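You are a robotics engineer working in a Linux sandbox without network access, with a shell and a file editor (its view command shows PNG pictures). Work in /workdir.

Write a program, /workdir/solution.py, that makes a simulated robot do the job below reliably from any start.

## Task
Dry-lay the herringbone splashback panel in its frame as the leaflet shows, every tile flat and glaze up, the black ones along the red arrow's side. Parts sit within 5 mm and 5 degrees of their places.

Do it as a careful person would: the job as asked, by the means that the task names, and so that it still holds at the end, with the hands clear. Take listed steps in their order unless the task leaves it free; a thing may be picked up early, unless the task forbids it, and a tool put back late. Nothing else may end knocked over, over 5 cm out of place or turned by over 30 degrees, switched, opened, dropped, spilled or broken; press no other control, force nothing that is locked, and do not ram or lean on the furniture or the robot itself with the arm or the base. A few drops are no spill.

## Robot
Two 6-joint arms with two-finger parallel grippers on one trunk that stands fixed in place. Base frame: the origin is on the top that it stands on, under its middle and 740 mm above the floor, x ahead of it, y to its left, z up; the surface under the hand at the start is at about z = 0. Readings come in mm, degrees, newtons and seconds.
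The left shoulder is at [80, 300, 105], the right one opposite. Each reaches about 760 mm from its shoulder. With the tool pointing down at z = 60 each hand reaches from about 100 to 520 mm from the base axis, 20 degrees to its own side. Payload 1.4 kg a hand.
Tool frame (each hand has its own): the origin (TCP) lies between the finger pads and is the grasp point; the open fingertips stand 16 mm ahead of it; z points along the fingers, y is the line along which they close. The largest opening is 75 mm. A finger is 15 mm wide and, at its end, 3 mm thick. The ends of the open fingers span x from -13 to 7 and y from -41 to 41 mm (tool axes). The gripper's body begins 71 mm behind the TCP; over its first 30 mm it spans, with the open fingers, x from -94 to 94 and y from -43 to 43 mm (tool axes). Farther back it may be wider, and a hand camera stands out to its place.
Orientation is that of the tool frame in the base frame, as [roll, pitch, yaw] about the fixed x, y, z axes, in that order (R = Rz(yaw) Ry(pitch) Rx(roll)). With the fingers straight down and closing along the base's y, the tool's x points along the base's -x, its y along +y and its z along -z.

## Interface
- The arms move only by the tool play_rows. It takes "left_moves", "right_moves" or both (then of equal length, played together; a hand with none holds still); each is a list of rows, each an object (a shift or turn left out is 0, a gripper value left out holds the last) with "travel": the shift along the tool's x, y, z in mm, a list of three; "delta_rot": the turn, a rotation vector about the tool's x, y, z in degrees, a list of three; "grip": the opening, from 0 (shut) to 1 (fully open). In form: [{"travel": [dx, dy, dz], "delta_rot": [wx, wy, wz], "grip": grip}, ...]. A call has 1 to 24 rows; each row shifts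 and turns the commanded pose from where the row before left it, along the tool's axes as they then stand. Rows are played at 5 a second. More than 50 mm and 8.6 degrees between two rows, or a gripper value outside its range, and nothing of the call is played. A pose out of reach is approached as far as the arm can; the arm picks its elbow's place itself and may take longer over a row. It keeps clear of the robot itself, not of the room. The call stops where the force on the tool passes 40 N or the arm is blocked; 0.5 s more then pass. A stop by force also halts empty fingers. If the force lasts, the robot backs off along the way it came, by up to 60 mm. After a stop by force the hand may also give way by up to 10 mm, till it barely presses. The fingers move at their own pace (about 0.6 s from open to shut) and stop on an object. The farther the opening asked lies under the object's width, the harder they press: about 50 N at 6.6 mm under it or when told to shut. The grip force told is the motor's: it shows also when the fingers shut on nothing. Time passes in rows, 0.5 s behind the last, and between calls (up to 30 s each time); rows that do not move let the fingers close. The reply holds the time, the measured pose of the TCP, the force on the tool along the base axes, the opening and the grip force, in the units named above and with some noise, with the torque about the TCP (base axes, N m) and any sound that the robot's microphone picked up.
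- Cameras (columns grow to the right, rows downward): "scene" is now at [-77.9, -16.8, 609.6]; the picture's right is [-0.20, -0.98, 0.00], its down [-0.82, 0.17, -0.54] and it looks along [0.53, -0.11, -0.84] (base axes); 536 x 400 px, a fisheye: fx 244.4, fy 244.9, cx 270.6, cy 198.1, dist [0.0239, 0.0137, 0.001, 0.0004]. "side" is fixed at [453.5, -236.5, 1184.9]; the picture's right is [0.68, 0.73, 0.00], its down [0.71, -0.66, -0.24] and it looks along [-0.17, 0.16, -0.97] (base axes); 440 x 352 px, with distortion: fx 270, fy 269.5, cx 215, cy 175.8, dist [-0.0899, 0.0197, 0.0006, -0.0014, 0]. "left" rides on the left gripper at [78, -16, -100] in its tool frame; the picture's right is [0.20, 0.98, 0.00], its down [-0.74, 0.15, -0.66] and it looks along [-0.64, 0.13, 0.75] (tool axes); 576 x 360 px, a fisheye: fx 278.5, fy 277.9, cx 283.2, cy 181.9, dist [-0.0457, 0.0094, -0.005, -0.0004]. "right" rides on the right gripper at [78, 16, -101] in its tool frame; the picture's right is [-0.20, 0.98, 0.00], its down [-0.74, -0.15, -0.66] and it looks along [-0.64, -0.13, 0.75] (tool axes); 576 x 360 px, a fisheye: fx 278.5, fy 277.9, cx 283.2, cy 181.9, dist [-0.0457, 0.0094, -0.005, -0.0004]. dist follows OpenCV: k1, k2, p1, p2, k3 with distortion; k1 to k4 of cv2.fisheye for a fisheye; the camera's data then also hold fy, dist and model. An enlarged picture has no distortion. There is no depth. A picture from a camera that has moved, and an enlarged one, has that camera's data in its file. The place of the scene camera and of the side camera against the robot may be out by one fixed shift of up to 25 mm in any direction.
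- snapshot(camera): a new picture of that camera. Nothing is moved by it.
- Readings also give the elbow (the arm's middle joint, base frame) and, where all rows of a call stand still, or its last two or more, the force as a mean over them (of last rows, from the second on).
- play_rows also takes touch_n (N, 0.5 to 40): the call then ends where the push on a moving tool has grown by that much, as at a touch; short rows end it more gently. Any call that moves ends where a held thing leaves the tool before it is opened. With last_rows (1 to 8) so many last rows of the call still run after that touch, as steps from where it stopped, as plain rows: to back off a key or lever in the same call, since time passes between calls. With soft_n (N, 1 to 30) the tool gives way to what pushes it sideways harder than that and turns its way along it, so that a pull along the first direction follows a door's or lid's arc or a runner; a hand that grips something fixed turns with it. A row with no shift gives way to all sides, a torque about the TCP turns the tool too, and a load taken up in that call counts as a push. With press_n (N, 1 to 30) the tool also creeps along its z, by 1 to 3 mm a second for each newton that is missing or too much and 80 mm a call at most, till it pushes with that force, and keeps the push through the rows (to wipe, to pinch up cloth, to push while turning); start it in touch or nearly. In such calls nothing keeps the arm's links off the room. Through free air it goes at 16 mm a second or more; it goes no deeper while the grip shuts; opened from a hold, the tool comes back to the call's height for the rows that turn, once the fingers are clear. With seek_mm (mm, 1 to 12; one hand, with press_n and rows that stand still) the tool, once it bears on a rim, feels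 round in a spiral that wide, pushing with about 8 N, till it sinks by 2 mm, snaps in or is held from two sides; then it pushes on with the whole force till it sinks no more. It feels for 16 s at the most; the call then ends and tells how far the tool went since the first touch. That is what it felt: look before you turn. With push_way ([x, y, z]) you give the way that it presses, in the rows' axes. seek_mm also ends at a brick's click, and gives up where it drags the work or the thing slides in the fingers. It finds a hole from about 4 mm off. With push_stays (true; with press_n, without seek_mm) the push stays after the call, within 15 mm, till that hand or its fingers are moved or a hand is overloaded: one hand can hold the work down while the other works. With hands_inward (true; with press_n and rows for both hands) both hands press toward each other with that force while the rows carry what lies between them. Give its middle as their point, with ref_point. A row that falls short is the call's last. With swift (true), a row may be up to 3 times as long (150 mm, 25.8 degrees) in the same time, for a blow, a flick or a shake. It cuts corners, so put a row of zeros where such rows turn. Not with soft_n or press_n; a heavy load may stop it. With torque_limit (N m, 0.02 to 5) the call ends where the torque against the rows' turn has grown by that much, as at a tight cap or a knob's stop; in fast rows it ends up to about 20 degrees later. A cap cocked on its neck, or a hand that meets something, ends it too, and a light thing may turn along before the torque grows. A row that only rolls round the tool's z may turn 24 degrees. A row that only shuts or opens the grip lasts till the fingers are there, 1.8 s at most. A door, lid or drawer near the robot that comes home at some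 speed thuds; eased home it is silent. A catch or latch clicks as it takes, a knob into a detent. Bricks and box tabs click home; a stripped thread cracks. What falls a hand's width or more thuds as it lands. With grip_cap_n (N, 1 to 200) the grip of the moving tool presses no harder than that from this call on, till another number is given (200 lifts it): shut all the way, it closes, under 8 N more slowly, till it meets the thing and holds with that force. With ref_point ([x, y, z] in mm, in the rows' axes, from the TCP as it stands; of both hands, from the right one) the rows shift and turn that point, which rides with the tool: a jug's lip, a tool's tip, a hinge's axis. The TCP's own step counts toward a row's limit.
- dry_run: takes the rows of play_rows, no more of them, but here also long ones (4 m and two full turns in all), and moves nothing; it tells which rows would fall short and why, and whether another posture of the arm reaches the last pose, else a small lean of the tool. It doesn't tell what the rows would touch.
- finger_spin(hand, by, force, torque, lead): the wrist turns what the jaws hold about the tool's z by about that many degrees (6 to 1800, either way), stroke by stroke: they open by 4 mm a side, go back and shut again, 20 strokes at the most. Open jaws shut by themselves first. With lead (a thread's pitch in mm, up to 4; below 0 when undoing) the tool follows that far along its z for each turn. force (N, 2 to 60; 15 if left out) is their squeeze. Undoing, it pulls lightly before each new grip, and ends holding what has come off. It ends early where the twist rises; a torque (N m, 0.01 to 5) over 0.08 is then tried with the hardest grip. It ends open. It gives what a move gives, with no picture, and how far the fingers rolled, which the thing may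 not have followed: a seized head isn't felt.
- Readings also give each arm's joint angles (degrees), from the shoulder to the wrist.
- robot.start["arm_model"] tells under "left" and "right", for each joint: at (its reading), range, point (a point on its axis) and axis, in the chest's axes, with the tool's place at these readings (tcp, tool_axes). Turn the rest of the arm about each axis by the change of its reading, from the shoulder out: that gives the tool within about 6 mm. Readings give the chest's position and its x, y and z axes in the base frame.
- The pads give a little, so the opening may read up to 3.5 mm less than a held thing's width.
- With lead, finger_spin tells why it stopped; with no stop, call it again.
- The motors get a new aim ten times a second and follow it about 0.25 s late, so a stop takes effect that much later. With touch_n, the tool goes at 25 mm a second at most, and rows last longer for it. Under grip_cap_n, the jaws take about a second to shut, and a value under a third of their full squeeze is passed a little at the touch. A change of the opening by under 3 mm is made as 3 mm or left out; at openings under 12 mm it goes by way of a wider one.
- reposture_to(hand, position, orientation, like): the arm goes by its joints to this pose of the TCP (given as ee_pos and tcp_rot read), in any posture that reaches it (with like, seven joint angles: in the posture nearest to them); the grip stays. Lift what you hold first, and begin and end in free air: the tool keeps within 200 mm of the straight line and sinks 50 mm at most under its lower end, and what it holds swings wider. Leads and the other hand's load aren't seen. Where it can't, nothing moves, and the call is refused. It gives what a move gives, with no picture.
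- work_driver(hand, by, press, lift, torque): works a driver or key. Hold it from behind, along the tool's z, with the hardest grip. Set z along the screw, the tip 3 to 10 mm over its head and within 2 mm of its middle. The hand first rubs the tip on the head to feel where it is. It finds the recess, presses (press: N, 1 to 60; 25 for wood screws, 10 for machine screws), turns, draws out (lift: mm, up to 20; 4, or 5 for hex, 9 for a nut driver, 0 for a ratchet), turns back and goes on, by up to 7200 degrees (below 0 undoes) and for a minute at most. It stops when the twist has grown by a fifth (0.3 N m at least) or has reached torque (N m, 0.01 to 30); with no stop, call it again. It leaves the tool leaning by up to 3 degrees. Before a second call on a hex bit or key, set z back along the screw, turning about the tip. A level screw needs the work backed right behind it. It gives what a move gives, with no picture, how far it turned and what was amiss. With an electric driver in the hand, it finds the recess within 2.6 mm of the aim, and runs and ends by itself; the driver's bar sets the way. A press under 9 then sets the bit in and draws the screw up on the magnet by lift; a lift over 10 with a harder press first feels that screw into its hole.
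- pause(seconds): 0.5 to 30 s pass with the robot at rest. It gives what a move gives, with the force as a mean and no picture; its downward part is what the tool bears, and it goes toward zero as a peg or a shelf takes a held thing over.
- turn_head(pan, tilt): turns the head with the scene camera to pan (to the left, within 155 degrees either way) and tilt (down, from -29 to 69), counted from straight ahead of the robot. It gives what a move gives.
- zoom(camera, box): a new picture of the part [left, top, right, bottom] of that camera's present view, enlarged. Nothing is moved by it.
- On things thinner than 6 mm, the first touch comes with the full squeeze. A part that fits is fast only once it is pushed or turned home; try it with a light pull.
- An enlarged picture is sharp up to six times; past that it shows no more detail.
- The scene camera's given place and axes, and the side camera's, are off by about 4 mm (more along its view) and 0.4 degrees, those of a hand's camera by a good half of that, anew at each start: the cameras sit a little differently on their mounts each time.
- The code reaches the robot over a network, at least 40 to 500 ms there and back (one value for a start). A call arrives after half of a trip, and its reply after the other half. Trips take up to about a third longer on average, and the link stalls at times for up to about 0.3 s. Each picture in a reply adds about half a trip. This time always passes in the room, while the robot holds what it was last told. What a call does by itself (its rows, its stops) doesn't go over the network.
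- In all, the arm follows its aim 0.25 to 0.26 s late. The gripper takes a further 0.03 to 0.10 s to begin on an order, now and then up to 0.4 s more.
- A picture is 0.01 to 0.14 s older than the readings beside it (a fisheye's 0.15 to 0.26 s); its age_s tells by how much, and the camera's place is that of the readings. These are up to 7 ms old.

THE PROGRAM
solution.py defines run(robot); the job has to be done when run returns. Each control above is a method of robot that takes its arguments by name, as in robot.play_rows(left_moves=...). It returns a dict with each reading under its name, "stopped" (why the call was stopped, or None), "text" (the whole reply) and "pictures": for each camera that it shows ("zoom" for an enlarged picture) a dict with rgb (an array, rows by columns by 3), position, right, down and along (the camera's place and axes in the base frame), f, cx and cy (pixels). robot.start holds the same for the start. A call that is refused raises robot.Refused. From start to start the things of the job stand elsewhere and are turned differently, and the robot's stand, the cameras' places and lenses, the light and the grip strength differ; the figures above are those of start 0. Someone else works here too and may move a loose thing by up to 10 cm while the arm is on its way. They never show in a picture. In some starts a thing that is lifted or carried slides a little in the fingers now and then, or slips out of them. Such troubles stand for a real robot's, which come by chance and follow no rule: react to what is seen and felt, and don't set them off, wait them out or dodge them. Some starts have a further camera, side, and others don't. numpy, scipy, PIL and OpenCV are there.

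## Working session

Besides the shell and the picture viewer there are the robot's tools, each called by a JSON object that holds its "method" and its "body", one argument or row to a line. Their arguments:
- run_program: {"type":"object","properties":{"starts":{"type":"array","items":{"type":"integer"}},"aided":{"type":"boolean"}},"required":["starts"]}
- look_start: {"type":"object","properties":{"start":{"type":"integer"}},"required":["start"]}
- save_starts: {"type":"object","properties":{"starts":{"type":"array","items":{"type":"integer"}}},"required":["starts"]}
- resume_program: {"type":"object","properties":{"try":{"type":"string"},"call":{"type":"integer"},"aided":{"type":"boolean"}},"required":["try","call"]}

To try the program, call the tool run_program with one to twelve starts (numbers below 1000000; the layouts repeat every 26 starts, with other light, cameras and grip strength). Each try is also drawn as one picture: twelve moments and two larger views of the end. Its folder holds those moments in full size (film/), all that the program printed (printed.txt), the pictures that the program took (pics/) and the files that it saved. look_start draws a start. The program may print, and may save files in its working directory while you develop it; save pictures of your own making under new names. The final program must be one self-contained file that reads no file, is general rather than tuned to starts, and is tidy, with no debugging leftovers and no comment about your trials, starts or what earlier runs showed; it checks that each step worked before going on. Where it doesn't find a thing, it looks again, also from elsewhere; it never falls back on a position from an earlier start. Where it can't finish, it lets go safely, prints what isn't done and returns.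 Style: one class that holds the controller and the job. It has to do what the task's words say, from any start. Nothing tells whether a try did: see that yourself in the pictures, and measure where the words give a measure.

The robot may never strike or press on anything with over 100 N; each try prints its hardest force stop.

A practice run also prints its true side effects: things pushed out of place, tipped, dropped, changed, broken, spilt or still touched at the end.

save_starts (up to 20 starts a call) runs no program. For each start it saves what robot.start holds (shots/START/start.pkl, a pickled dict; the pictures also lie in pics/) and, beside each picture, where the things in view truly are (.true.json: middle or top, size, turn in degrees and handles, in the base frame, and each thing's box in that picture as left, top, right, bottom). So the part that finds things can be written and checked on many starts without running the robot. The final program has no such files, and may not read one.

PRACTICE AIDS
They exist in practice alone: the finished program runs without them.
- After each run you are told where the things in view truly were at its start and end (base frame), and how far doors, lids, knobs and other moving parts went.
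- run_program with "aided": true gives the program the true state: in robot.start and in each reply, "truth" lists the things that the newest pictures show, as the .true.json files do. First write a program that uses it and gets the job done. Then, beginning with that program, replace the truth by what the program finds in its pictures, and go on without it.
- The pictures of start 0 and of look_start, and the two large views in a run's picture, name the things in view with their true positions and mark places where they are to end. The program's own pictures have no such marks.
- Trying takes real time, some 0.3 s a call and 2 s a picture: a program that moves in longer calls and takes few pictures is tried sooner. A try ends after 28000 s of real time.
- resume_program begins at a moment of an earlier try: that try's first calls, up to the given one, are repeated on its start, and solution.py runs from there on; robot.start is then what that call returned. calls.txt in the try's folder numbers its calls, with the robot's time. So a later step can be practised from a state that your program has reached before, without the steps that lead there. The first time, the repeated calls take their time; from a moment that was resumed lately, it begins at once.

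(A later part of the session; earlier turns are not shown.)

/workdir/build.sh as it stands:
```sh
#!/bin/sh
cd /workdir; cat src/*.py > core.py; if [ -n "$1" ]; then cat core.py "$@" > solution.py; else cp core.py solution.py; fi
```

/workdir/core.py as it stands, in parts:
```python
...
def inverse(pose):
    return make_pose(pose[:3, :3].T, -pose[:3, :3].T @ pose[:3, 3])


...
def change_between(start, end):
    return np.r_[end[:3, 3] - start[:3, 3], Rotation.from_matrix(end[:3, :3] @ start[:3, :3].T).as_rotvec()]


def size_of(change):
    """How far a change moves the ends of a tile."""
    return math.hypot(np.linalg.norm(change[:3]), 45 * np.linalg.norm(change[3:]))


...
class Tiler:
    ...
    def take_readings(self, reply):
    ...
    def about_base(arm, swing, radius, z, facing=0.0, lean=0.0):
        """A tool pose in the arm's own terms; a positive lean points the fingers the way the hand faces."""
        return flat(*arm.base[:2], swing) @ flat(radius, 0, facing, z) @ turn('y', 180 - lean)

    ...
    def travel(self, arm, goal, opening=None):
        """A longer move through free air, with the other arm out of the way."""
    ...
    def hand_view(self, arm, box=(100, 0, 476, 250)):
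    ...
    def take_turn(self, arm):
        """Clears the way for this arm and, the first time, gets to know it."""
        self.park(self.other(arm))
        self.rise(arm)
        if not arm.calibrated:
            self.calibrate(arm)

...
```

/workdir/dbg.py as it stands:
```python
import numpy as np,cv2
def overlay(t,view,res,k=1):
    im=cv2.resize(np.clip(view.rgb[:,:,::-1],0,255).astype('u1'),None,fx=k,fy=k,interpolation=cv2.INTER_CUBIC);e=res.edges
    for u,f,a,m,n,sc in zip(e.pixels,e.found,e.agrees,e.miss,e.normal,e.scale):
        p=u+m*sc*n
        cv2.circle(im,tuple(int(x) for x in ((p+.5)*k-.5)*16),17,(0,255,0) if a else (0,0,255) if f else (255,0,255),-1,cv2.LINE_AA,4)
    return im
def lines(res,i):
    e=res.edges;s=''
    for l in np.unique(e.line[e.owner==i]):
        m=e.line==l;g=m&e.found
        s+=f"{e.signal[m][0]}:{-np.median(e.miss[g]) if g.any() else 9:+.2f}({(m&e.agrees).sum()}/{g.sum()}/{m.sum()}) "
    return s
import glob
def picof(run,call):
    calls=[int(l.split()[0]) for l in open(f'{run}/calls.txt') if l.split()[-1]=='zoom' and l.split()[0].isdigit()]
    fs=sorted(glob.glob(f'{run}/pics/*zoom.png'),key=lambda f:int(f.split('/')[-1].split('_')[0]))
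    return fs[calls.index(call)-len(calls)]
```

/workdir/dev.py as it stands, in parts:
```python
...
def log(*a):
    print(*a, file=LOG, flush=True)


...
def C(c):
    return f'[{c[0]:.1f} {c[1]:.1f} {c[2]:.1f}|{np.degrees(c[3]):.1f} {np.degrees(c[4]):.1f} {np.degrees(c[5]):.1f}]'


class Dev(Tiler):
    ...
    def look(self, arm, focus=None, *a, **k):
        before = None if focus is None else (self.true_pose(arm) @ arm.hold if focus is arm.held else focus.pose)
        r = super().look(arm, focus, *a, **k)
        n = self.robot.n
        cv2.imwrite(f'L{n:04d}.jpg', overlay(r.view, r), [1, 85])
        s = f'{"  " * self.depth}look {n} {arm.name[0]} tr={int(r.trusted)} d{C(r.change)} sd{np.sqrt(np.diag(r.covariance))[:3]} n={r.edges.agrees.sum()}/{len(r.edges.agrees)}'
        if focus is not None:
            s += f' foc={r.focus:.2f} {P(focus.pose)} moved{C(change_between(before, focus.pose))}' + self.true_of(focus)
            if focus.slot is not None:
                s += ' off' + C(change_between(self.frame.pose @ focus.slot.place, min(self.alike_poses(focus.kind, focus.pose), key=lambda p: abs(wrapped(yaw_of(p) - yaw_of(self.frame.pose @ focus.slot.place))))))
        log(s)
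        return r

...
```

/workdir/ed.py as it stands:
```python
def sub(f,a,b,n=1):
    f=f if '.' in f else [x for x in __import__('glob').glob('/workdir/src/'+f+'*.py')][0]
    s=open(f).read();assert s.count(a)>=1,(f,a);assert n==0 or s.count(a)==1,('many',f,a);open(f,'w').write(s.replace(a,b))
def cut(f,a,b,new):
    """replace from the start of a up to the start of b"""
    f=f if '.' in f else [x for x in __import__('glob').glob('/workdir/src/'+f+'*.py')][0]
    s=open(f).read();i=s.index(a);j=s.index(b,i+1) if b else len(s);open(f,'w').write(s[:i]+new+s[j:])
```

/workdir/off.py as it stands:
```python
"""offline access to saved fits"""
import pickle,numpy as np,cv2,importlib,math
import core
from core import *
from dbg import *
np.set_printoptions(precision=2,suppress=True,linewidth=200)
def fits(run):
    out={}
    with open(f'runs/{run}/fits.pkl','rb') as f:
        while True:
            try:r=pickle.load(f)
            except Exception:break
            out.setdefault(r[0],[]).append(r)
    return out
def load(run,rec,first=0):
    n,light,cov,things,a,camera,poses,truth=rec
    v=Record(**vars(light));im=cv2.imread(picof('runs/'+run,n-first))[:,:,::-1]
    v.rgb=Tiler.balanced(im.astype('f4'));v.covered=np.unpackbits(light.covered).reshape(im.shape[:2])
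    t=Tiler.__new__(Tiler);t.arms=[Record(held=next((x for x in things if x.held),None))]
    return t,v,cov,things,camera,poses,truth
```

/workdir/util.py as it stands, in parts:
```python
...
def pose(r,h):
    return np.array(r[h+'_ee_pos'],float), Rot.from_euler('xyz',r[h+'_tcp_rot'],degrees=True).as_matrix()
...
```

{"method": "resume_program", "body": {
  "try": "017_start18",
  "call": 44,
  "aided": true
}}

```text
start 18: the program ran to its end; ended at 943 s after 662 calls; force stops 0; side effects: none; picture: runs/018_start18/film.png
truly, at the start (base frame, mm): black pencil tile middle [519.0, -15.0, 8.0], turned -88.0 degrees; black pencil tile middle [464.0, -520.0, 8.0], turned 9.0 degrees; black pencil tile middle [406.0, 297.0, 8.0], turned -34.0 degrees; square blue tile middle [604.0, -365.0, 6.0], turned -91.0 degrees; white tile middle [417.0, -379.0, 6.0], turned 0.0 degrees; white tile middle [190.0, -275.0, 6.0], turned -45.0 degrees; square blue tile middle [494.0, -168.0, 6.0], turned -110.0 degrees; green tile middle [359.0, 493.0, 6.0], turned -131.0 degrees; green tile middle [341.0, 182.0, 6.0], turned 91.0 degrees; green tile middle [172.0, 437.0, 6.0], turned -94.0 degrees; green tile middle [260.0, 315.0, 6.0], turned 109.0 degrees; white tile middle [307.0, -508.0, 6.0], turned 52.0 degrees; white tile middle [158.0, -421.0, 6.0], turned 21.0 degrees; white tile middle [117.0, -65.0, 6.0], turned 125.0 degrees; square blue tile middle [545.0, 305.0, 6.0], turned -159.0 degrees; square blue tile middle [507.0, 136.0, 6.0], turned -92.0 degrees
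truly, at the end (base frame, mm): black pencil tile middle [425.0, -152.0, 17.0], turned -90.0 degrees; black pencil tile middle [425.0, -49.0, 17.0], turned 90.0 degrees; black pencil tile middle [425.0, 55.0, 17.0], turned -90.0 degrees; square blue tile middle [285.0, -180.0, 15.0], turned -90.0 degrees; white tile middle [259.0, -76.0, 15.0], turned 0.0 degrees; white tile middle [361.0, 29.0, 15.0], turned 0.0 degrees; square blue tile middle [388.0, -22.0, 15.0], turned -90.0 degrees; green tile middle [230.0, -154.0, 15.0], turned 90.0 degrees; green tile middle [336.0, -51.0, 15.0], turned 90.0 degrees; green tile middle [231.0, 54.0, 15.0], turned 90.0 degrees; green tile middle [284.0, 2.0, 15.0], turned 90.0 degrees; white tile middle [362.0, -180.0, 15.0], turned 180.0 degrees; white tile middle [310.0, -128.0, 15.0], turned 180.0 degrees; white tile middle [310.0, 80.0, 15.0], turned -180.0 degrees; square blue tile middle [232.0, -24.0, 15.0], turned 0.0 degrees; square blue tile middle [388.0, 81.0, 15.0], turned -180.0 degrees
calls 706 time 942.9 real 656 done 17
```

View /workdir/runs/018_start18/film.png

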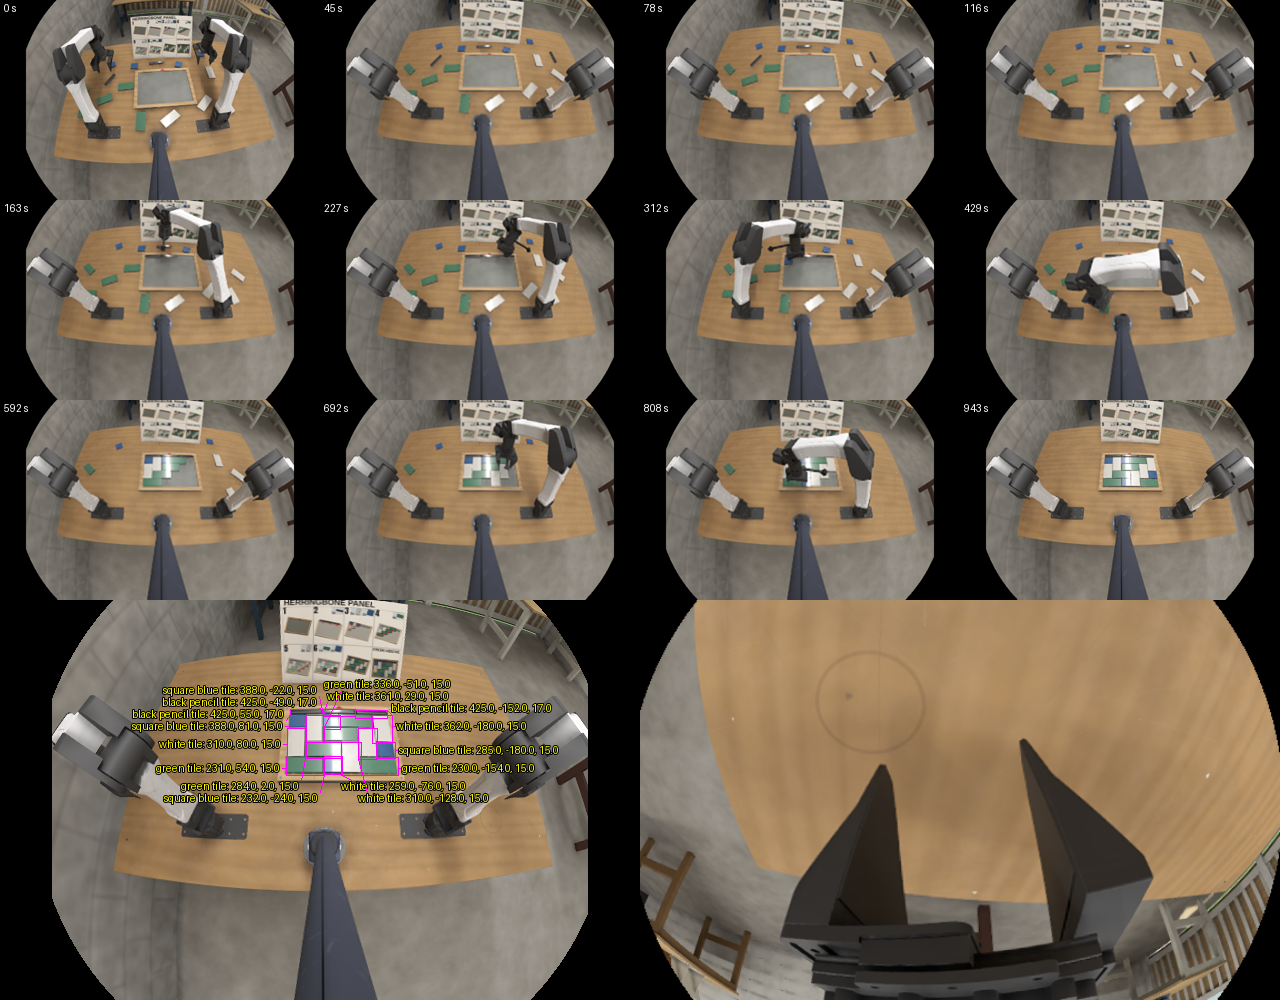

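```bash
cd /workdir && grep -E '^===|TROUBLE|!!|^(pick|lay|put_down|drag|correct)|off\[|opening [2-6].*\(' runs/018_start18/log.txt | sed -E 's/tr=1 d\[[^]]*\] sd\[[^]]*\]//; s/moved\[[^]]*\]//' | cut -c1-170
```

```text
=== 44 t=0 black tile (column 1, row 1)
pick 44 left black(410.5,295.5,-0.0|147.3) (410.5,295.5,-0.0|-32.7) 0
lay 56 left black tile (column 1, row 1) (429.1,51.5,9.8|-89.7)
  opening 30.0 -> 30.5 (429.7,51.2,10.7|-89.4)
    look 71 l  n=294/339 foc=1.00 (429.1,53.0,9.8|-89.5)  est-true [ 5.1 -1.   0.8] -0.5 off[0.2 0.9 0.0|-0.0 -0.0 0.2]
=== 73 t=110 black tile (column 3, row 1)
pick 73 right black(471.3,-521.2,0.0|9.5) (471.3,-521.2,0.0|9.5) 10
lay 87 right black tile (column 3, row 1) (429.5,-51.9,9.8|90.3)
  opening 30.0 -> 30.5 (427.8,-50.7,10.4|90.1 t1.8)
    look 110 r  n=250/256 foc=0.75 (429.6,-51.3,9.8|89.9)  est-true [ 5.6 -2.3  0.8] -0.1 off[0.3 0.6 0.0|-0.0 -0.0 -0.4]
=== 110 t=157 black tile (column 5, row 1)
drag 110 right black(524.1,-15.5,-0.0|93.0) (0.0,1.9,33.4|-90.0) (494.1,-67.5,-0.0|93.0)
=== 124 t=179 black tile (column 5, row 1)
drag 124 right black(519.9,-26.1,-0.0|92.8) (0.0,1.9,33.4|-90.0) (509.5,-85.2,-0.0|92.8)
=== 140 t=200 black tile (column 5, row 1)
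pick 140 right black(514.9,-66.1,-0.0|91.5) (514.9,-66.1,-0.0|91.5) 20
lay 156 right black tile (column 5, row 1) (430.0,-155.3,9.8|90.3)
  opening 30.0 -> 30.5 (430.1,-154.2,8.7|90.4)
    look 187 r  n=341/358 foc=0.75 (429.7,-158.0,9.8|90.4)  est-true [ 5.7 -5.   0.8] 0.4 off[-0.1 -2.1 -0.0|-0.0 0.0 0.1]
=== 189 t=254 blue tile (column 1, row 2)
pick 189 left blue(510.4,132.5,0.0|-1.4) (510.4,132.5,0.0|88.6) 0
lay 208 left blue tile (column 1, row 2) (392.2,77.1,9.8|0.3)
  opening 60.0 -> 60.2 (391.6,78.6,10.7|0.3)
    look 223 l  n=224/260 foc=0.73 (391.7,77.4,11.6|0.1 t8.5)  est-true [ 5.6 -1.7  2.5] 0.1 off[-0.1 -0.5 1.8|-8.5 -0.8 -0.2]
=== 225 t=304 blue tile (column 1, row 2)
correct 225 blue tile (column 1, row 2)
    look 227 l  n=363/374 foc=0.95 (390.5,78.0,8.8|0.3 t0.7)  est-true [ 4.5 -2.1 -0.2] 0.3 off[-1.3 0.1 -1.0|0.7 -0.1 -0.0]
    look 238 l  n=275/284 foc=0.89 (390.2,80.1,10.2|0.1 t2.7)  est-true [ 4.4 -0.7  1.2] 0.1 off[-1.5 2.2 0.4|-2.0 1.8 -0.2]
=== 238 t=320 white tile (column 1, row 3)
pick 238 left white(122.3,-69.7,0.0|125.5) (122.3,-69.7,0.0|-54.5) 0
lay 251 left white tile (column 1, row 3) (314.6,76.8,9.8|0.3)
  opening 60.0 -> 59.7 (313.1,78.1,12.2|0.2)
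    look 263 l  n=296/333 foc=1.00 (314.2,77.6,8.9|0.5)  est-true [ 4.2 -2.4 -0.1] 0.5 off[0.5 0.0 -0.9|-0.2 -0.0 0.2]
=== 265 t=352 white tile (column 2, row 2)
pick 265 right white(197.1,-277.2,0.0|135.3) (197.1,-277.2,0.0|-44.7) 10
lay 278 right white tile (column 2, row 2) (366.6,25.3,9.8|0.3)
  opening 60.0 -> 60.5 (366.7,27.1,21.5|0.3 t2.0)
    look 298 r  n=318/386 foc=1.00 (365.3,24.9,9.5|-1.2)  est-true [ 4.3 -2.1  0.5] -0.2 off[-0.7 -0.9 -0.3|-0.1 -0.0 -1.4]
=== 298 t=394 blue tile (column 3, row 2)
pick 298 right blue(499.5,-169.8,0.0|70.3) (499.5,-169.8,0.0|-19.7) 10
lay 309 right blue tile (column 3, row 2) (392.6,-26.2,9.8|0.3)
  opening 60.0 -> 60.2 (392.5,-25.6,16.1|0.1)
    look 323 r  n=299/383 foc=0.91 (393.0,-26.8,9.3|0.0 t0.7)  est-true [ 4.9 -1.8  0.3] 0.0 off[0.7 -0.7 -0.5|-0.1 -0.7 -0.3]
=== 323 t=423 green tile (column 4, row 2)
pick 323 right green(118.2,86.0,-0.0|-3.4) (118.2,86.0,-0.0|176.6) 0
lay 336 right green tile (column 4, row 2) (393.0,-103.8,9.8|90.3)
  opening 60.0 -> 60.5 (392.7,-103.6,18.0|90.6 t1.9)
    look 358 r  n=409/474 foc=0.91 (393.9,-101.6,8.0|90.5)  off[1.3 2.5 -1.8|-0.1 0.1 0.2]
=== 358 t=466 green tile (column 3, row 3)
pick 358 left green(344.5,179.6,-0.0|91.8) (344.5,179.6,-0.0|-88.2) 10
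lay 373 left green tile (column 3, row 3) (341.1,-52.3,9.8|-89.7)
  opening 60.0 -> 60.5 (342.0,-52.0,17.0|-89.6)
    look 390 l  n=399/451 foc=1.00 (340.4,-53.9,9.4|-89.7 t1.1)  est-true [ 5.4 -0.8  0.4] 0.3 off[0.0 -1.6 -0.4|-1.1 0.2 0.0]
=== 390 t=509 green tile (column 2, row 4)
pick 390 left green(263.9,311.9,-0.0|109.7) (263.9,311.9,-0.0|-70.3) 0
lay 404 left green tile (column 2, row 4) (289.2,-0.9,9.8|-89.7)
  opening 60.0 -> 59.7 (290.6,0.1,17.6|-89.4 t0.3)
    look 418 l  n=481/555 foc=1.00 (289.0,-2.3,8.0|-89.2 t0.4)  est-true [ 5.9 -3.3 -1. ] -0.2 off[0.8 -1.7 -1.8|-0.1 -0.4 0.6]
=== 418 t=542 green tile (column 1, row 5)
pick 418 left green(173.9,435.6,0.0|85.8) (173.9,435.6,0.0|85.8) 0
lay 433 left green tile (column 1, row 5) (237.2,50.6,9.8|-89.7)
  opening 60.0 -> 60.5 (240.6,50.4,16.0|-89.9 t0.4)
    look 451 l  n=451/546 foc=0.89 (237.4,47.1,8.8|-89.4 t1.1)  est-true [ 5.3 -3.9 -0.2] 0.6 off[1.5 -4.1 -1.0|0.7 -0.9 0.3]
=== 451 t=586 green tile (column 1, row 5)
correct 451 green tile (column 1, row 5)
    look 455 r  n=400/466 foc=0.84 (237.0,48.3,9.8|-89.6)  est-true [ 5.  -2.7  0.8] 0.4 off[1.1 -2.9 0.0|-0.0 0.0 0.1]
    look 468 r  n=379/429 foc=1.00 (236.4,49.8,10.0|-89.6 t1.0)  est-true [ 5.3 -3.2  1. ] 0.4 off[0.5 -1.4 0.2|-0.6 -0.7 0.1]
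=== 468 t=614 white tile (column 4, row 4)
pick 468 right white(423.6,-380.0,0.0|0.5) (423.6,-380.0,0.0|0.5) 0
lay 479 right white tile (column 4, row 4) (263.7,-79.7,9.8|0.3)
  opening 60.0 -> 60.5 (262.4,-79.9,14.1|0.1 t0.4)
    look 501 r  n=425/568 foc=1.00 (264.2,-79.9,9.2|0.1)  est-true [ 5.2 -2.9  0.2] 0.1 off[1.7 -1.2 -0.6|-0.1 0.1 -0.1]
=== 503 t=656 white tile (column 5, row 3)
pick 503 right white(164.6,-422.6,-0.0|21.3) (164.6,-422.6,-0.0|-158.7) 0
lay 516 right white tile (column 5, row 3) (315.6,-130.6,9.8|0.3)
  opening 60.0 -> 60.5 (315.0,-129.8,16.3|0.0)
    look 529 r  n=501/569 foc=1.00 (315.1,-131.2,9.3|-0.3)  est-true [ 6.1 -2.2  0.3] -0.3 off[0.4 -0.8 -0.5|0.0 0.1 -0.5]
=== 529 t=692 white tile (column 6, row 2)
pick 529 right white(315.2,-509.5,0.0|52.4) (315.2,-509.5,0.0|-127.6) 0
lay 540 right white tile (column 6, row 2) (367.5,-181.4,9.8|0.3)
  opening 60.0 -> 59.7 (367.0,-182.1,17.1|0.2 t1.5)
    look 557 r  n=360/440 foc=1.00 (367.0,-181.9,9.6|0.1 t0.3)  est-true [ 6.  -1.9  0.6] 0.1 off[-0.0 0.3 -0.2|0.0 0.3 -0.2]
=== 557 t=729 blue tile (column 3, row 5)
pick 557 left blue(548.6,303.7,0.0|20.7) (548.6,303.7,0.0|110.7) 0
lay 574 left blue tile (column 3, row 5) (237.6,-27.0,9.8|-89.7)
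  opening 60.0 -> 60.2 (237.7,-27.7,14.2|-89.9)
    look 600 l  n=518/640 foc=0.93 (235.7,-28.3,11.7|-91.5 t5.0)  est-true [ 5.  -3.9  2.6] -1.5 off[-0.5 -1.5 1.9|-4.2 2.6 -1.6]
=== 602 t=785 blue tile (column 3, row 5)
correct 602 blue tile (column 3, row 5)
    look 607 r  n=548/638 foc=0.97 (235.9,-28.8,12.7|-91.0 t3.7)  est-true [ 4.8 -4.5  3.7] -1.0 off[-0.3 -2.0 2.9|-3.3 -1.8 -1.3]
    look 619 r  n=527/628 foc=0.97 (236.1,-26.5,11.5|-89.5 t2.9)  est-true [ 5.4 -2.6  2.5] 0.5 off[-0.1 0.3 1.7|1.5 2.5 0.2]
=== 619 t=813 blue tile (column 3, row 5)
correct 619 blue tile (column 3, row 5)
    look 624 l  n=658/725 foc=1.00 (236.3,-26.9,9.7|-89.8 t0.7)  est-true [ 5.3 -2.8  0.7] 0.2 off[0.0 -0.1 -0.1|-0.6 0.4 -0.1]
    look 635 l  n=635/695 foc=0.95 (236.7,-27.9,10.9|-89.4 t1.7)  est-true [ 3.9 -2.9  1.9] 0.6 off[0.4 -1.1 1.1|0.0 1.7 0.3]
=== 635 t=840 blue tile (column 6, row 4)
pick 635 right blue(609.4,-366.0,0.0|-0.4) (609.4,-366.0,0.0|-0.4) 30
lay 651 right blue tile (column 6, row 4) (290.0,-181.8,9.8|0.3)
  opening 60.0 -> 60.2 (293.6,-181.1,15.3|0.2 t0.8)
    look 666 r  n=463/551 foc=0.98 (290.4,-181.8,10.6|0.7 t2.1)  est-true [ 6.2 -1.8  1.6] 0.7 off[1.4 0.8 0.8|0.8 -2.0 0.4]
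=== 666 t=884 green tile (column 5, row 5)
pick 666 left green(359.3,493.7,0.0|49.0) (359.3,493.7,0.0|49.0) 10
lay 680 left green tile (column 5, row 5) (238.2,-156.2,9.8|-89.7)
  opening 60.0 -> 60.5 (236.2,-154.6,14.6|-89.7 t1.6)
    look 704 l  n=449/481 foc=0.97 (236.3,-155.4,9.7|-90.2 t1.5)  est-true [ 6.4 -1.3  0.7] -0.2 off[-0.6 1.4 -0.1|-1.4 0.7 -0.4]
```

```bash
cd /workdir && L=runs/018_start18/log.txt; (sed -n '/^=== 110/,/^pick 140/p' $L; sed -n '/^lay 278/,/^=== 298/p' $L;  sed -n '/^lay 433/,/^=== 468/p' $L; sed -n '/^lay 574/,/^=== 602/p' $L) | sed -E 's/ sd\[[^]]*\]//' | cut -c1-210
```

```text
=== 110 t=157 black tile (column 5, row 1)
drag 110 right black(524.1,-15.5,-0.0|93.0) (0.0,1.9,33.4|-90.0) (494.1,-67.5,-0.0|93.0)
  look 112 r tr=1 d[0.4 -1.4 -0.4|-0.1 -0.3 -0.1] n=157/157 foc=1.00 (525.0,-17.0,-0.0|92.5) moved[0.9 -1.5 -0.0|0.0 0.0 -0.5] est-true [ 6. -2. -0.] 0.5
  settle 113+3 ok=1 miss[0.3 0.5 0.1|-0.0 -0.3 0.1] lead[ 2.1 -0.8  2.3]
opening 60.0 -> 60.2 
look 124 r tr=1 d[-0.4 -0.5 -0.1|-0.2 0.3 -0.1] n=172/225 foc=0.00 (491.4,-70.8,-0.0|92.5) moved[0.0 0.0 0.0|0.0 0.0 0.0]
=== 124 t=179 black tile (column 5, row 1)
drag 124 right black(519.9,-26.1,-0.0|92.8) (0.0,1.9,33.4|-90.0) (509.5,-85.2,-0.0|92.8)
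  look 126 r tr=1 d[0.4 -2.3 -0.3|0.1 -0.3 0.1] n=174/174 foc=1.00 (520.9,-26.5,-0.0|92.4) moved[1.0 -0.5 -0.0|0.0 0.0 -0.5] est-true [ 5.9 -3.5 -0. ] 0.4
  settle 127+1 ok=1 miss[-0.7 -1.3 0.4|0.0 -0.1 0.3] lead[ 1.4 -2.  -3.3]
opening 60.0 -> 60.5 
look 140 r tr=1 d[-0.1 0.6 -0.2|-0.3 0.2 -0.2] n=167/187 foc=0.00 (514.9,-66.1,-0.0|91.5) moved[4.7 20.9 0.0|0.0 -0.0 -0.8] est-true [ 4.9 -3.1 -0. ] 0.5
=== 140 t=200 black tile (column 5, row 1)
pick 140 right black(514.9,-66.1,-0.0|91.5) (514.9,-66.1,-0.0|91.5) 20
lay 278 right white tile (column 2, row 2) (366.6,25.3,9.8|0.3)
  look 280 r tr=1 d[0.5 0.3 -0.8|-0.2 -0.6 -0.0] n=255/296 foc=0.91 (357.8,20.8,43.6|0.2 t1.0) moved[-1.9 0.7 -0.4|-0.2 -1.4 0.2] est-true [ 1.7 -2.1  0.6] 0.2
  settle 281+1 ok=1 miss[-0.8 -0.2 0.2|0.1 -0.1 0.2] lead[ 1.6 -1.5 -1.6]
  settle 282+2 ok=1 miss[-0.3 -1.5 -0.7|-0.3 0.3 -0.4] lead[ 2.6 -1.6  0.2]
  settle 284+6 ok=0 miss[2.0 -0.2 0.6|0.1 -0.3 -0.1] lead[10.8  3.7  4.5]
  look 291 r tr=1 d[-0.8 0.6 -0.5|0.0 0.1 0.3] n=236/275 foc=0.94 (366.9,26.5,16.3|0.3 t1.3) moved[1.9 0.4 -1.2|-0.1 1.0 -0.1] est-true [ 5.1 -2.5 -0.7] 0.3
  settle 291+2 ok=1 miss[0.4 -1.1 0.8|-0.4 -0.0 -0.0] lead[11.2  1.9  7.4]
  look 294 r tr=1 d[0.1 -0.3 -0.3|-0.0 0.0 0.0] n=234/273 foc=0.85 (367.3,26.8,16.8|0.3 t0.4) moved[0.5 -0.3 -0.4|-0.0 0.1 0.0] est-true [ 5.3 -2.2 -0.2] 0.3
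  settle 294+0 ok=1 miss[0.2 -0.8 1.1|-0.4 -0.1 -0.0] lead[11.2  1.9  7.4]
  settle 294+0 ok=1 miss[0.2 -0.8 -0.6|-0.4 -0.1 -0.0] lead[11.2  1.9  7.4]
  opening 60.0 -> 60.5 (366.7,27.1,21.5|0.3 t2.0)
  inspect 297 right white tile (column 2, row 2)
    look 298 r tr=1 d[1.2 -1.0 0.6|0.1 -0.3 -0.2] n=318/386 foc=1.00 (365.3,24.9,9.5|-1.2) moved[-0.4 -1.6 -0.3|-0.1 -0.0 -1.4] est-true [ 4.3 -2.1  0.5] -0.2 off[-0.7 -0.9 -0.3|-0.1 -0.0 -1.4]
  -> 6
=== 298 t=394 blue tile (column 3, row 2)
lay 433 left green tile (column 1, row 5) (237.2,50.6,9.8|-89.7)
  look 436 l tr=1 d[0.4 -0.8 -1.2|0.2 -0.1 0.2] n=408/547 foc=0.80 (233.3,46.1,46.0|-89.6 t0.3) moved[-1.3 -0.8 -1.0|0.5 -0.2 0.0] est-true [ 5.3 -3.9  0. ] 0.4
  settle 437+1 ok=1 miss[-0.5 1.0 -1.2|0.2 0.2 0.0] lead[-3.   0.4 -4.2]
  settle 438+1 ok=1 miss[-0.2 1.8 -0.2|0.4 0.3 0.0] lead[-3.2  2.3 -4.4]
  settle 439+3 ok=1 miss[0.1 -0.8 0.2|-0.2 -0.0 0.1] lead[-1.1  1.3 -2.3]
  look 443 l tr=1 d[-0.2 0.6 -0.1|0.0 0.1 -0.0] n=337/410 foc=0.79 (235.9,54.3,18.0|-89.5 t1.0) moved[-1.8 2.2 0.2|-1.1 0.1 0.4] est-true [ 5.  -1.6 -0. ] 0.5
  settle 443+1 ok=1 miss[-1.0 -0.2 -0.4|0.2 -0.3 0.0] lead[-2.1  1.1 -2.9]
  look 445 l tr=1 d[0.5 -0.1 -0.4|-0.0 -0.1 0.2] n=319/413 foc=0.77 (237.4,52.0,18.9|-89.7 t0.5) moved[-1.3 0.8 0.5|-0.3 -0.2 0.1] est-true [ 5.4 -0.9  0.9] 0.3
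  settle 445+1 ok=1 miss[0.5 -0.4 -0.5|0.2 0.1 -0.0] lead[-1.7  0.8 -3.3]
  settle 446+1 ok=1 miss[-0.7 1.2 -0.4|0.3 0.1 -0.0] lead[-2.3  2.  -3.7]
  opening 60.0 -> 60.5 (240.6,50.4,16.0|-89.9 t0.4)
  inspect 450 left green tile (column 1, row 5)
    look 451 l tr=1 d[0.2 -0.2 -0.0|0.0 -0.0 -0.0] n=451/546 foc=0.89 (237.4,47.1,8.8|-89.4 t1.1) moved[-1.5 -3.0 -1.0|0.7 -0.9 0.3] est-true [ 5.3 -3.9 -0.2] 0.6 off[1.5 -4.1 -1.0|0.7 -0.9 0.3]
  -> 10
=== 451 t=586 green tile (column 1, row 5)
correct 451 green tile (column 1, row 5)
  drag 451 right green(237.2,47.5,9.8|-89.4) (0.0,-0.0,28.0|180.0) (235.9,51.2,9.8|-89.4)
    look 455 r tr=1 d[0.4 1.0 -0.9|-0.1 -0.1 0.1] n=400/466 foc=0.84 (237.0,48.3,9.8|-89.6) moved[-0.2 0.7 0.0|-0.0 0.0 -0.2] est-true [ 5.  -2.7  0.8] 0.4 off[1.1 -2.9 0.0|-0.0 0.0 0.1]
    settle 456+1 ok=1 miss[0.2 0.4 -1.3|0.2 -0.0 -0.1] lead[ 2.9 -1.3 -3.6]
  inspect 467 right green tile (column 1, row 5)
    look 468 r tr=1 d[-0.5 0.3 -0.0|-0.2 -0.2 0.2] n=379/429 foc=1.00 (236.4,49.8,10.0|-89.6 t1.0) moved[3.3 -2.9 0.2|-0.6 -0.7 -0.0] est-true [ 5.3 -3.2  1. ] 0.4 off[0.5 -1.4 0.2|-0.6 -0.7 0.1]
  -> 11
=== 468 t=614 white tile (column 4, row 4)
lay 574 left blue tile (column 3, row 5) (237.6,-27.0,9.8|-89.7)
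  look 577 l tr=1 d[0.5 -0.6 -2.2|0.5 -0.3 0.2] n=491/617 foc=1.00 (233.9,-29.4,37.4|-89.2 t1.5) moved[-0.8 -0.2 -2.4|0.9 -0.3 0.5] est-true [ 5.8 -3.5  0.4] 0.8
  settle 578+2 ok=1 miss[-0.1 0.3 -0.1|0.2 -0.0 0.2] lead[-0.4  0.7  0.5]
  look 581 l tr=1 d[-0.7 -0.1 -0.1|0.0 -0.0 -0.2] n=469/604 foc=1.00 (230.7,-28.7,26.1|-90.1) moved[-2.9 -0.2 0.3|0.1 0.0 -0.1] est-true [ 5.7 -3.7  0.1] -0.1
  settle 581+0 ok=1 miss[0.6 0.4 0.0|0.1 0.0 0.4] lead[-0.4  0.7  0.5]
  look 582 l tr=1 d[-0.0 0.0 0.0|-0.0 0.0 0.0] n=474/604 foc=1.00 (230.6,-28.6,26.2|-90.1) moved[-2.2 -0.1 0.4|0.1 0.1 0.0] est-true [ 5.7 -3.6  0.2] -0.1
  settle 582+0 ok=1 miss[0.6 0.3 -0.0|0.1 -0.0 0.4] lead[-0.4  0.7  0.5]
  look 583 l tr=1 d[-0.0 0.1 0.0|-0.0 0.0 0.0] n=467/604 foc=1.00 (230.7,-28.5,26.2|-90.1) moved[-2.2 -0.1 0.4|0.0 0.1 0.0] est-true [ 5.7 -3.5  0.2] -0.1
  settle 583+0 ok=1 miss[0.6 0.2 -0.0|0.1 -0.0 0.4] lead[-0.4  0.7  0.5]
  settle 583+2 ok=1 miss[-0.0 -0.3 0.1|0.2 0.1 -0.0] lead[-0.1 -0.1 -1.2]
  settle 585+2 ok=1 miss[-0.4 -0.1 -0.6|0.0 0.1 0.1] lead[-0.9  0.8 -3.3]
  settle 587+1 ok=1 miss[1.1 -0.7 1.4|-0.1 -0.0 -0.0] lead[ 0.2  0.1 -1.9]
  look 589 l tr=1 d[-0.2 -0.0 0.2|-0.1 0.0 0.0] n=414/541 foc=1.00 (234.9,-27.5,17.0|-89.7) moved[-2.2 -0.2 0.4|-0.0 0.0 0.0] est-true [ 4.9 -3.5  1. ] 0.3
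  settle 589+1 ok=1 miss[-1.1 0.5 -0.5|0.1 0.1 -0.0] lead[-0.9  0.7 -2.4]
  look 591 l tr=1 d[0.2 -0.0 -0.1|-0.0 -0.0 -0.1] n=403/531 foc=1.00 (237.3,-28.8,18.5|-89.8) moved[-2.0 -0.2 -0.0|0.0 0.0 -0.1] est-true [ 5.3 -2.8  0.5] 0.2
  settle 591+1 ok=1 miss[-0.8 1.0 -0.4|0.2 0.1 0.2] lead[-1.6  1.6 -2.8]
  look 593 l tr=1 d[0.3 0.3 -0.1|0.0 0.0 0.1] n=403/530 foc=1.00 (237.3,-28.8,18.4|-89.8) moved[-1.8 0.3 -0.0|0.1 0.1 0.1] est-true [ 5.3 -2.8  0.4] 0.2
  settle 593+1 ok=1 miss[-0.0 -0.8 1.5|-0.2 -0.2 -0.4] lead[-1.7  0.9 -1.3]
  settle 594+3 ok=1 miss[0.4 -0.5 0.8|0.0 -0.1 0.1] lead[-1.5  0.3 -3.1]
  opening 60.0 -> 60.2 (237.7,-27.7,14.2|-89.9)
  inspect 599 left blue tile (column 3, row 5)
    look 600 l tr=1 d[0.3 -0.1 -0.2|0.1 -0.1 0.1] n=518/640 foc=0.93 (235.7,-28.3,11.7|-91.5 t5.0) moved[-2.0 -0.7 1.9|-4.2 2.6 -1.5] est-true [ 5.  -3.9  2.6] -1.5 off[-0.5 -1.5 1.9|-4.2 2.6 -1.6]
  -> 14
=== 602 t=785 blue tile (column 3, row 5)
```

```bash
cd /workdir && python3 - <<'EOF'
from ed import *
sub('dev.py',"""        if focus is not None:
            s += f' foc""","""        if size_of(change_between(arm.reading, r.view.reading)) > 0.6:
            s += ' RD' + C(change_between(np.eye(4), inverse(arm.reading) @ r.view.reading))
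        if focus is not None:
            s += f' foc""")
EOF
cat > x1.py <<'EOF'
RESUME='018_start18/S0557.pkl'
def job(t):
    L,R=t.arms
    t.take_turn(L)
    for yaw,op in ((0,75),(-60,75),(-60,40),(-60,10)):
        t.travel(L,t.about_base(L,-20,300,80,yaw),op)
        for i in range(2):
            v=t.hand_view(L);log(yaw,op,C(change_between(np.eye(4),inverse(L.reading)@v.reading)))
        t.take_readings(t.robot.pause(seconds=1));log('after pause',C(change_between(np.eye(4),inverse(L.reading)@v.reading)))
EOF
./build.sh dev.py x1.py; ls runs/018_start18/S0557.pkl; python3 - <<'EOF'
import pickle,numpy as np,json
from core import *
st,start=pickle.load(open('/workdir/runs/018_start18/S0557.pkl','rb'))
for a in st['arms']: print(a.name,a.mount[:3,3].round(2),a.lens[:3,3].round(2))
EOF
```

```text
runs/018_start18/S0557.pkl
left [  78.96  -15.25 -100.51] [  81.92  -12.89 -102.53]
right [  78.91   16.75 -100.91] [ 75.63  15.88 -98.53]
```

{"method": "resume_program", "body": {
  "try": "018_start18",
  "call": 557,
  "aided": true
}}

```text
start 18: the program ran to its end; ended at 753 s after 17 calls; force stops 0; side effects: none; picture: runs/019_start18/film.png
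truly, at the start (base frame, mm): black pencil tile middle [519.0, -15.0, 8.0], turned -88.0 degrees; black pencil tile middle [464.0, -520.0, 8.0], turned 9.0 degrees; black pencil tile middle [406.0, 297.0, 8.0], turned -34.0 degrees; square blue tile middle [604.0, -365.0, 6.0], turned -91.0 degrees; white tile middle [417.0, -379.0, 6.0], turned 0.0 degrees; white tile middle [190.0, -275.0, 6.0], turned -45.0 degrees; square blue tile middle [494.0, -168.0, 6.0], turned -110.0 degrees; green tile middle [359.0, 493.0, 6.0], turned -131.0 degrees; green tile middle [341.0, 182.0, 6.0], turned 91.0 degrees; green tile middle [172.0, 437.0, 6.0], turned -94.0 degrees; green tile middle [260.0, 315.0, 6.0], turned 109.0 degrees; white tile middle [307.0, -508.0, 6.0], turned 52.0 degrees; white tile middle [158.0, -421.0, 6.0], turned 21.0 degrees; white tile middle [117.0, -65.0, 6.0], turned 125.0 degrees; square blue tile middle [545.0, 305.0, 6.0], turned -159.0 degrees; square blue tile middle [507.0, 136.0, 6.0], turned -92.0 degrees
truly, at the end (base frame, mm): black pencil tile middle [425.0, -152.0, 17.0], turned -90.0 degrees; black pencil tile middle [425.0, -49.0, 17.0], turned 90.0 degrees; black pencil tile middle [425.0, 55.0, 17.0], turned -90.0 degrees; square blue tile middle [604.0, -365.0, 6.0], turned -91.0 degrees; white tile middle [259.0, -77.0, 15.0], turned 0.0 degrees; white tile middle [361.0, 29.0, 15.0], turned 0.0 degrees; square blue tile middle [388.0, -22.0, 15.0], turned -90.0 degrees; green tile middle [359.0, 493.0, 6.0], turned -131.0 degrees; green tile middle [336.0, -51.0, 15.0], turned 90.0 degrees; green tile middle [231.0, 53.0, 15.0], turned 90.0 degrees; green tile middle [284.0, 2.0, 15.0], turned 90.0 degrees; white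 tile middle [361.0, -180.0, 15.0], turned -180.0 degrees; white tile middle [309.0, -128.0, 15.0], turned -180.0 degrees; white tile middle [310.0, 80.0, 15.0], turned -180.0 degrees; square blue tile middle [545.0, 305.0, 6.0], turned -159.0 degrees; square blue tile middle [388.0, 81.0, 15.0], turned -180.0 degrees
calls 574 time 753.0 real 14 done 14
```

```bash
cd /workdir && cat runs/019_start18/log.txt; grep -A12 '^lay 574' runs/018_start18/log.txt | head -0; python3 - <<'EOF'
from off import *
F=fits('018_start18')
for n in (577,581,582,583,589):
    r=F[n][-1];v=r[1];print(n,v.reading[:3,3],v.tool[:3,3],(r[5]@inverse(inverse(v.tool)@v.pose))[:3,3],[ (inverse(v.tool)@t.pose)[:3,3] for t in r[3] if t.held],[ (inverse(v.tool)@v.pose@inverse(r[5])@p)[:3,3] for t,p in zip(r[3],r[6]) if t.held])
EOF
```

```text
0 75 [0.4 -0.5 -0.2|0.0 -0.0 -0.1]
0 75 [0.4 -0.5 -0.2|0.0 -0.0 -0.1]
after pause [0.5 -0.6 -0.2|0.0 0.1 -0.1]
-60 75 [0.1 -1.5 0.1|0.1 0.1 -0.1]
-60 75 [0.1 -1.5 0.1|0.1 0.1 -0.1]
after pause [0.1 -1.5 0.1|-0.0 0.1 -0.1]
-60 40 [0.4 -1.7 0.1|-0.0 0.0 -0.0]
-60 40 [0.4 -1.7 0.1|-0.0 0.0 -0.0]
after pause [0.4 -1.6 0.1|-0.0 0.0 -0.0]
-60 10 [0.2 -1.8 0.1|0.0 0.0 -0.1]
-60 10 [0.2 -1.8 0.1|0.0 0.0 -0.1]
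after pause [0.2 -1.8 0.1|0.0 0.0 -0.1]
frame (325.4,-52.4,-0.0|0.3)
577 [227.84 -24.22  64.4 ] [233.03 -31.67  62.78] [233.55 -32.22  60.55] [array([ 1.61,  0.  , 22.95])] [array([ 2.43,  0.07, 23.18])]
581 [225.64 -22.9   52.96] [231.31 -30.91  49.42] [230.6  -31.    49.29] [array([ 1.61, -0.  , 22.95])] [array([ 2.45,  0.1 , 23.13])]
582 [225.65 -22.88  52.95] [230.6  -30.98  49.28] [230.6  -30.93  49.28] [array([ 1.61, -0.  , 22.95])] [array([ 2.46,  0.08, 23.11])]
583 [225.65 -22.88  52.95] [230.6  -30.93  49.28] [230.59 -30.82  49.32] [array([ 1.61,  0.  , 22.95])] [array([ 2.45,  0.12, 23.12])]
589 [230.07 -22.    43.51] [235.07 -29.82  39.98] [234.87 -29.86  40.16] [array([ 1.61,  0.  , 22.95])] [array([ 2.47,  0.11, 23.13])]
```

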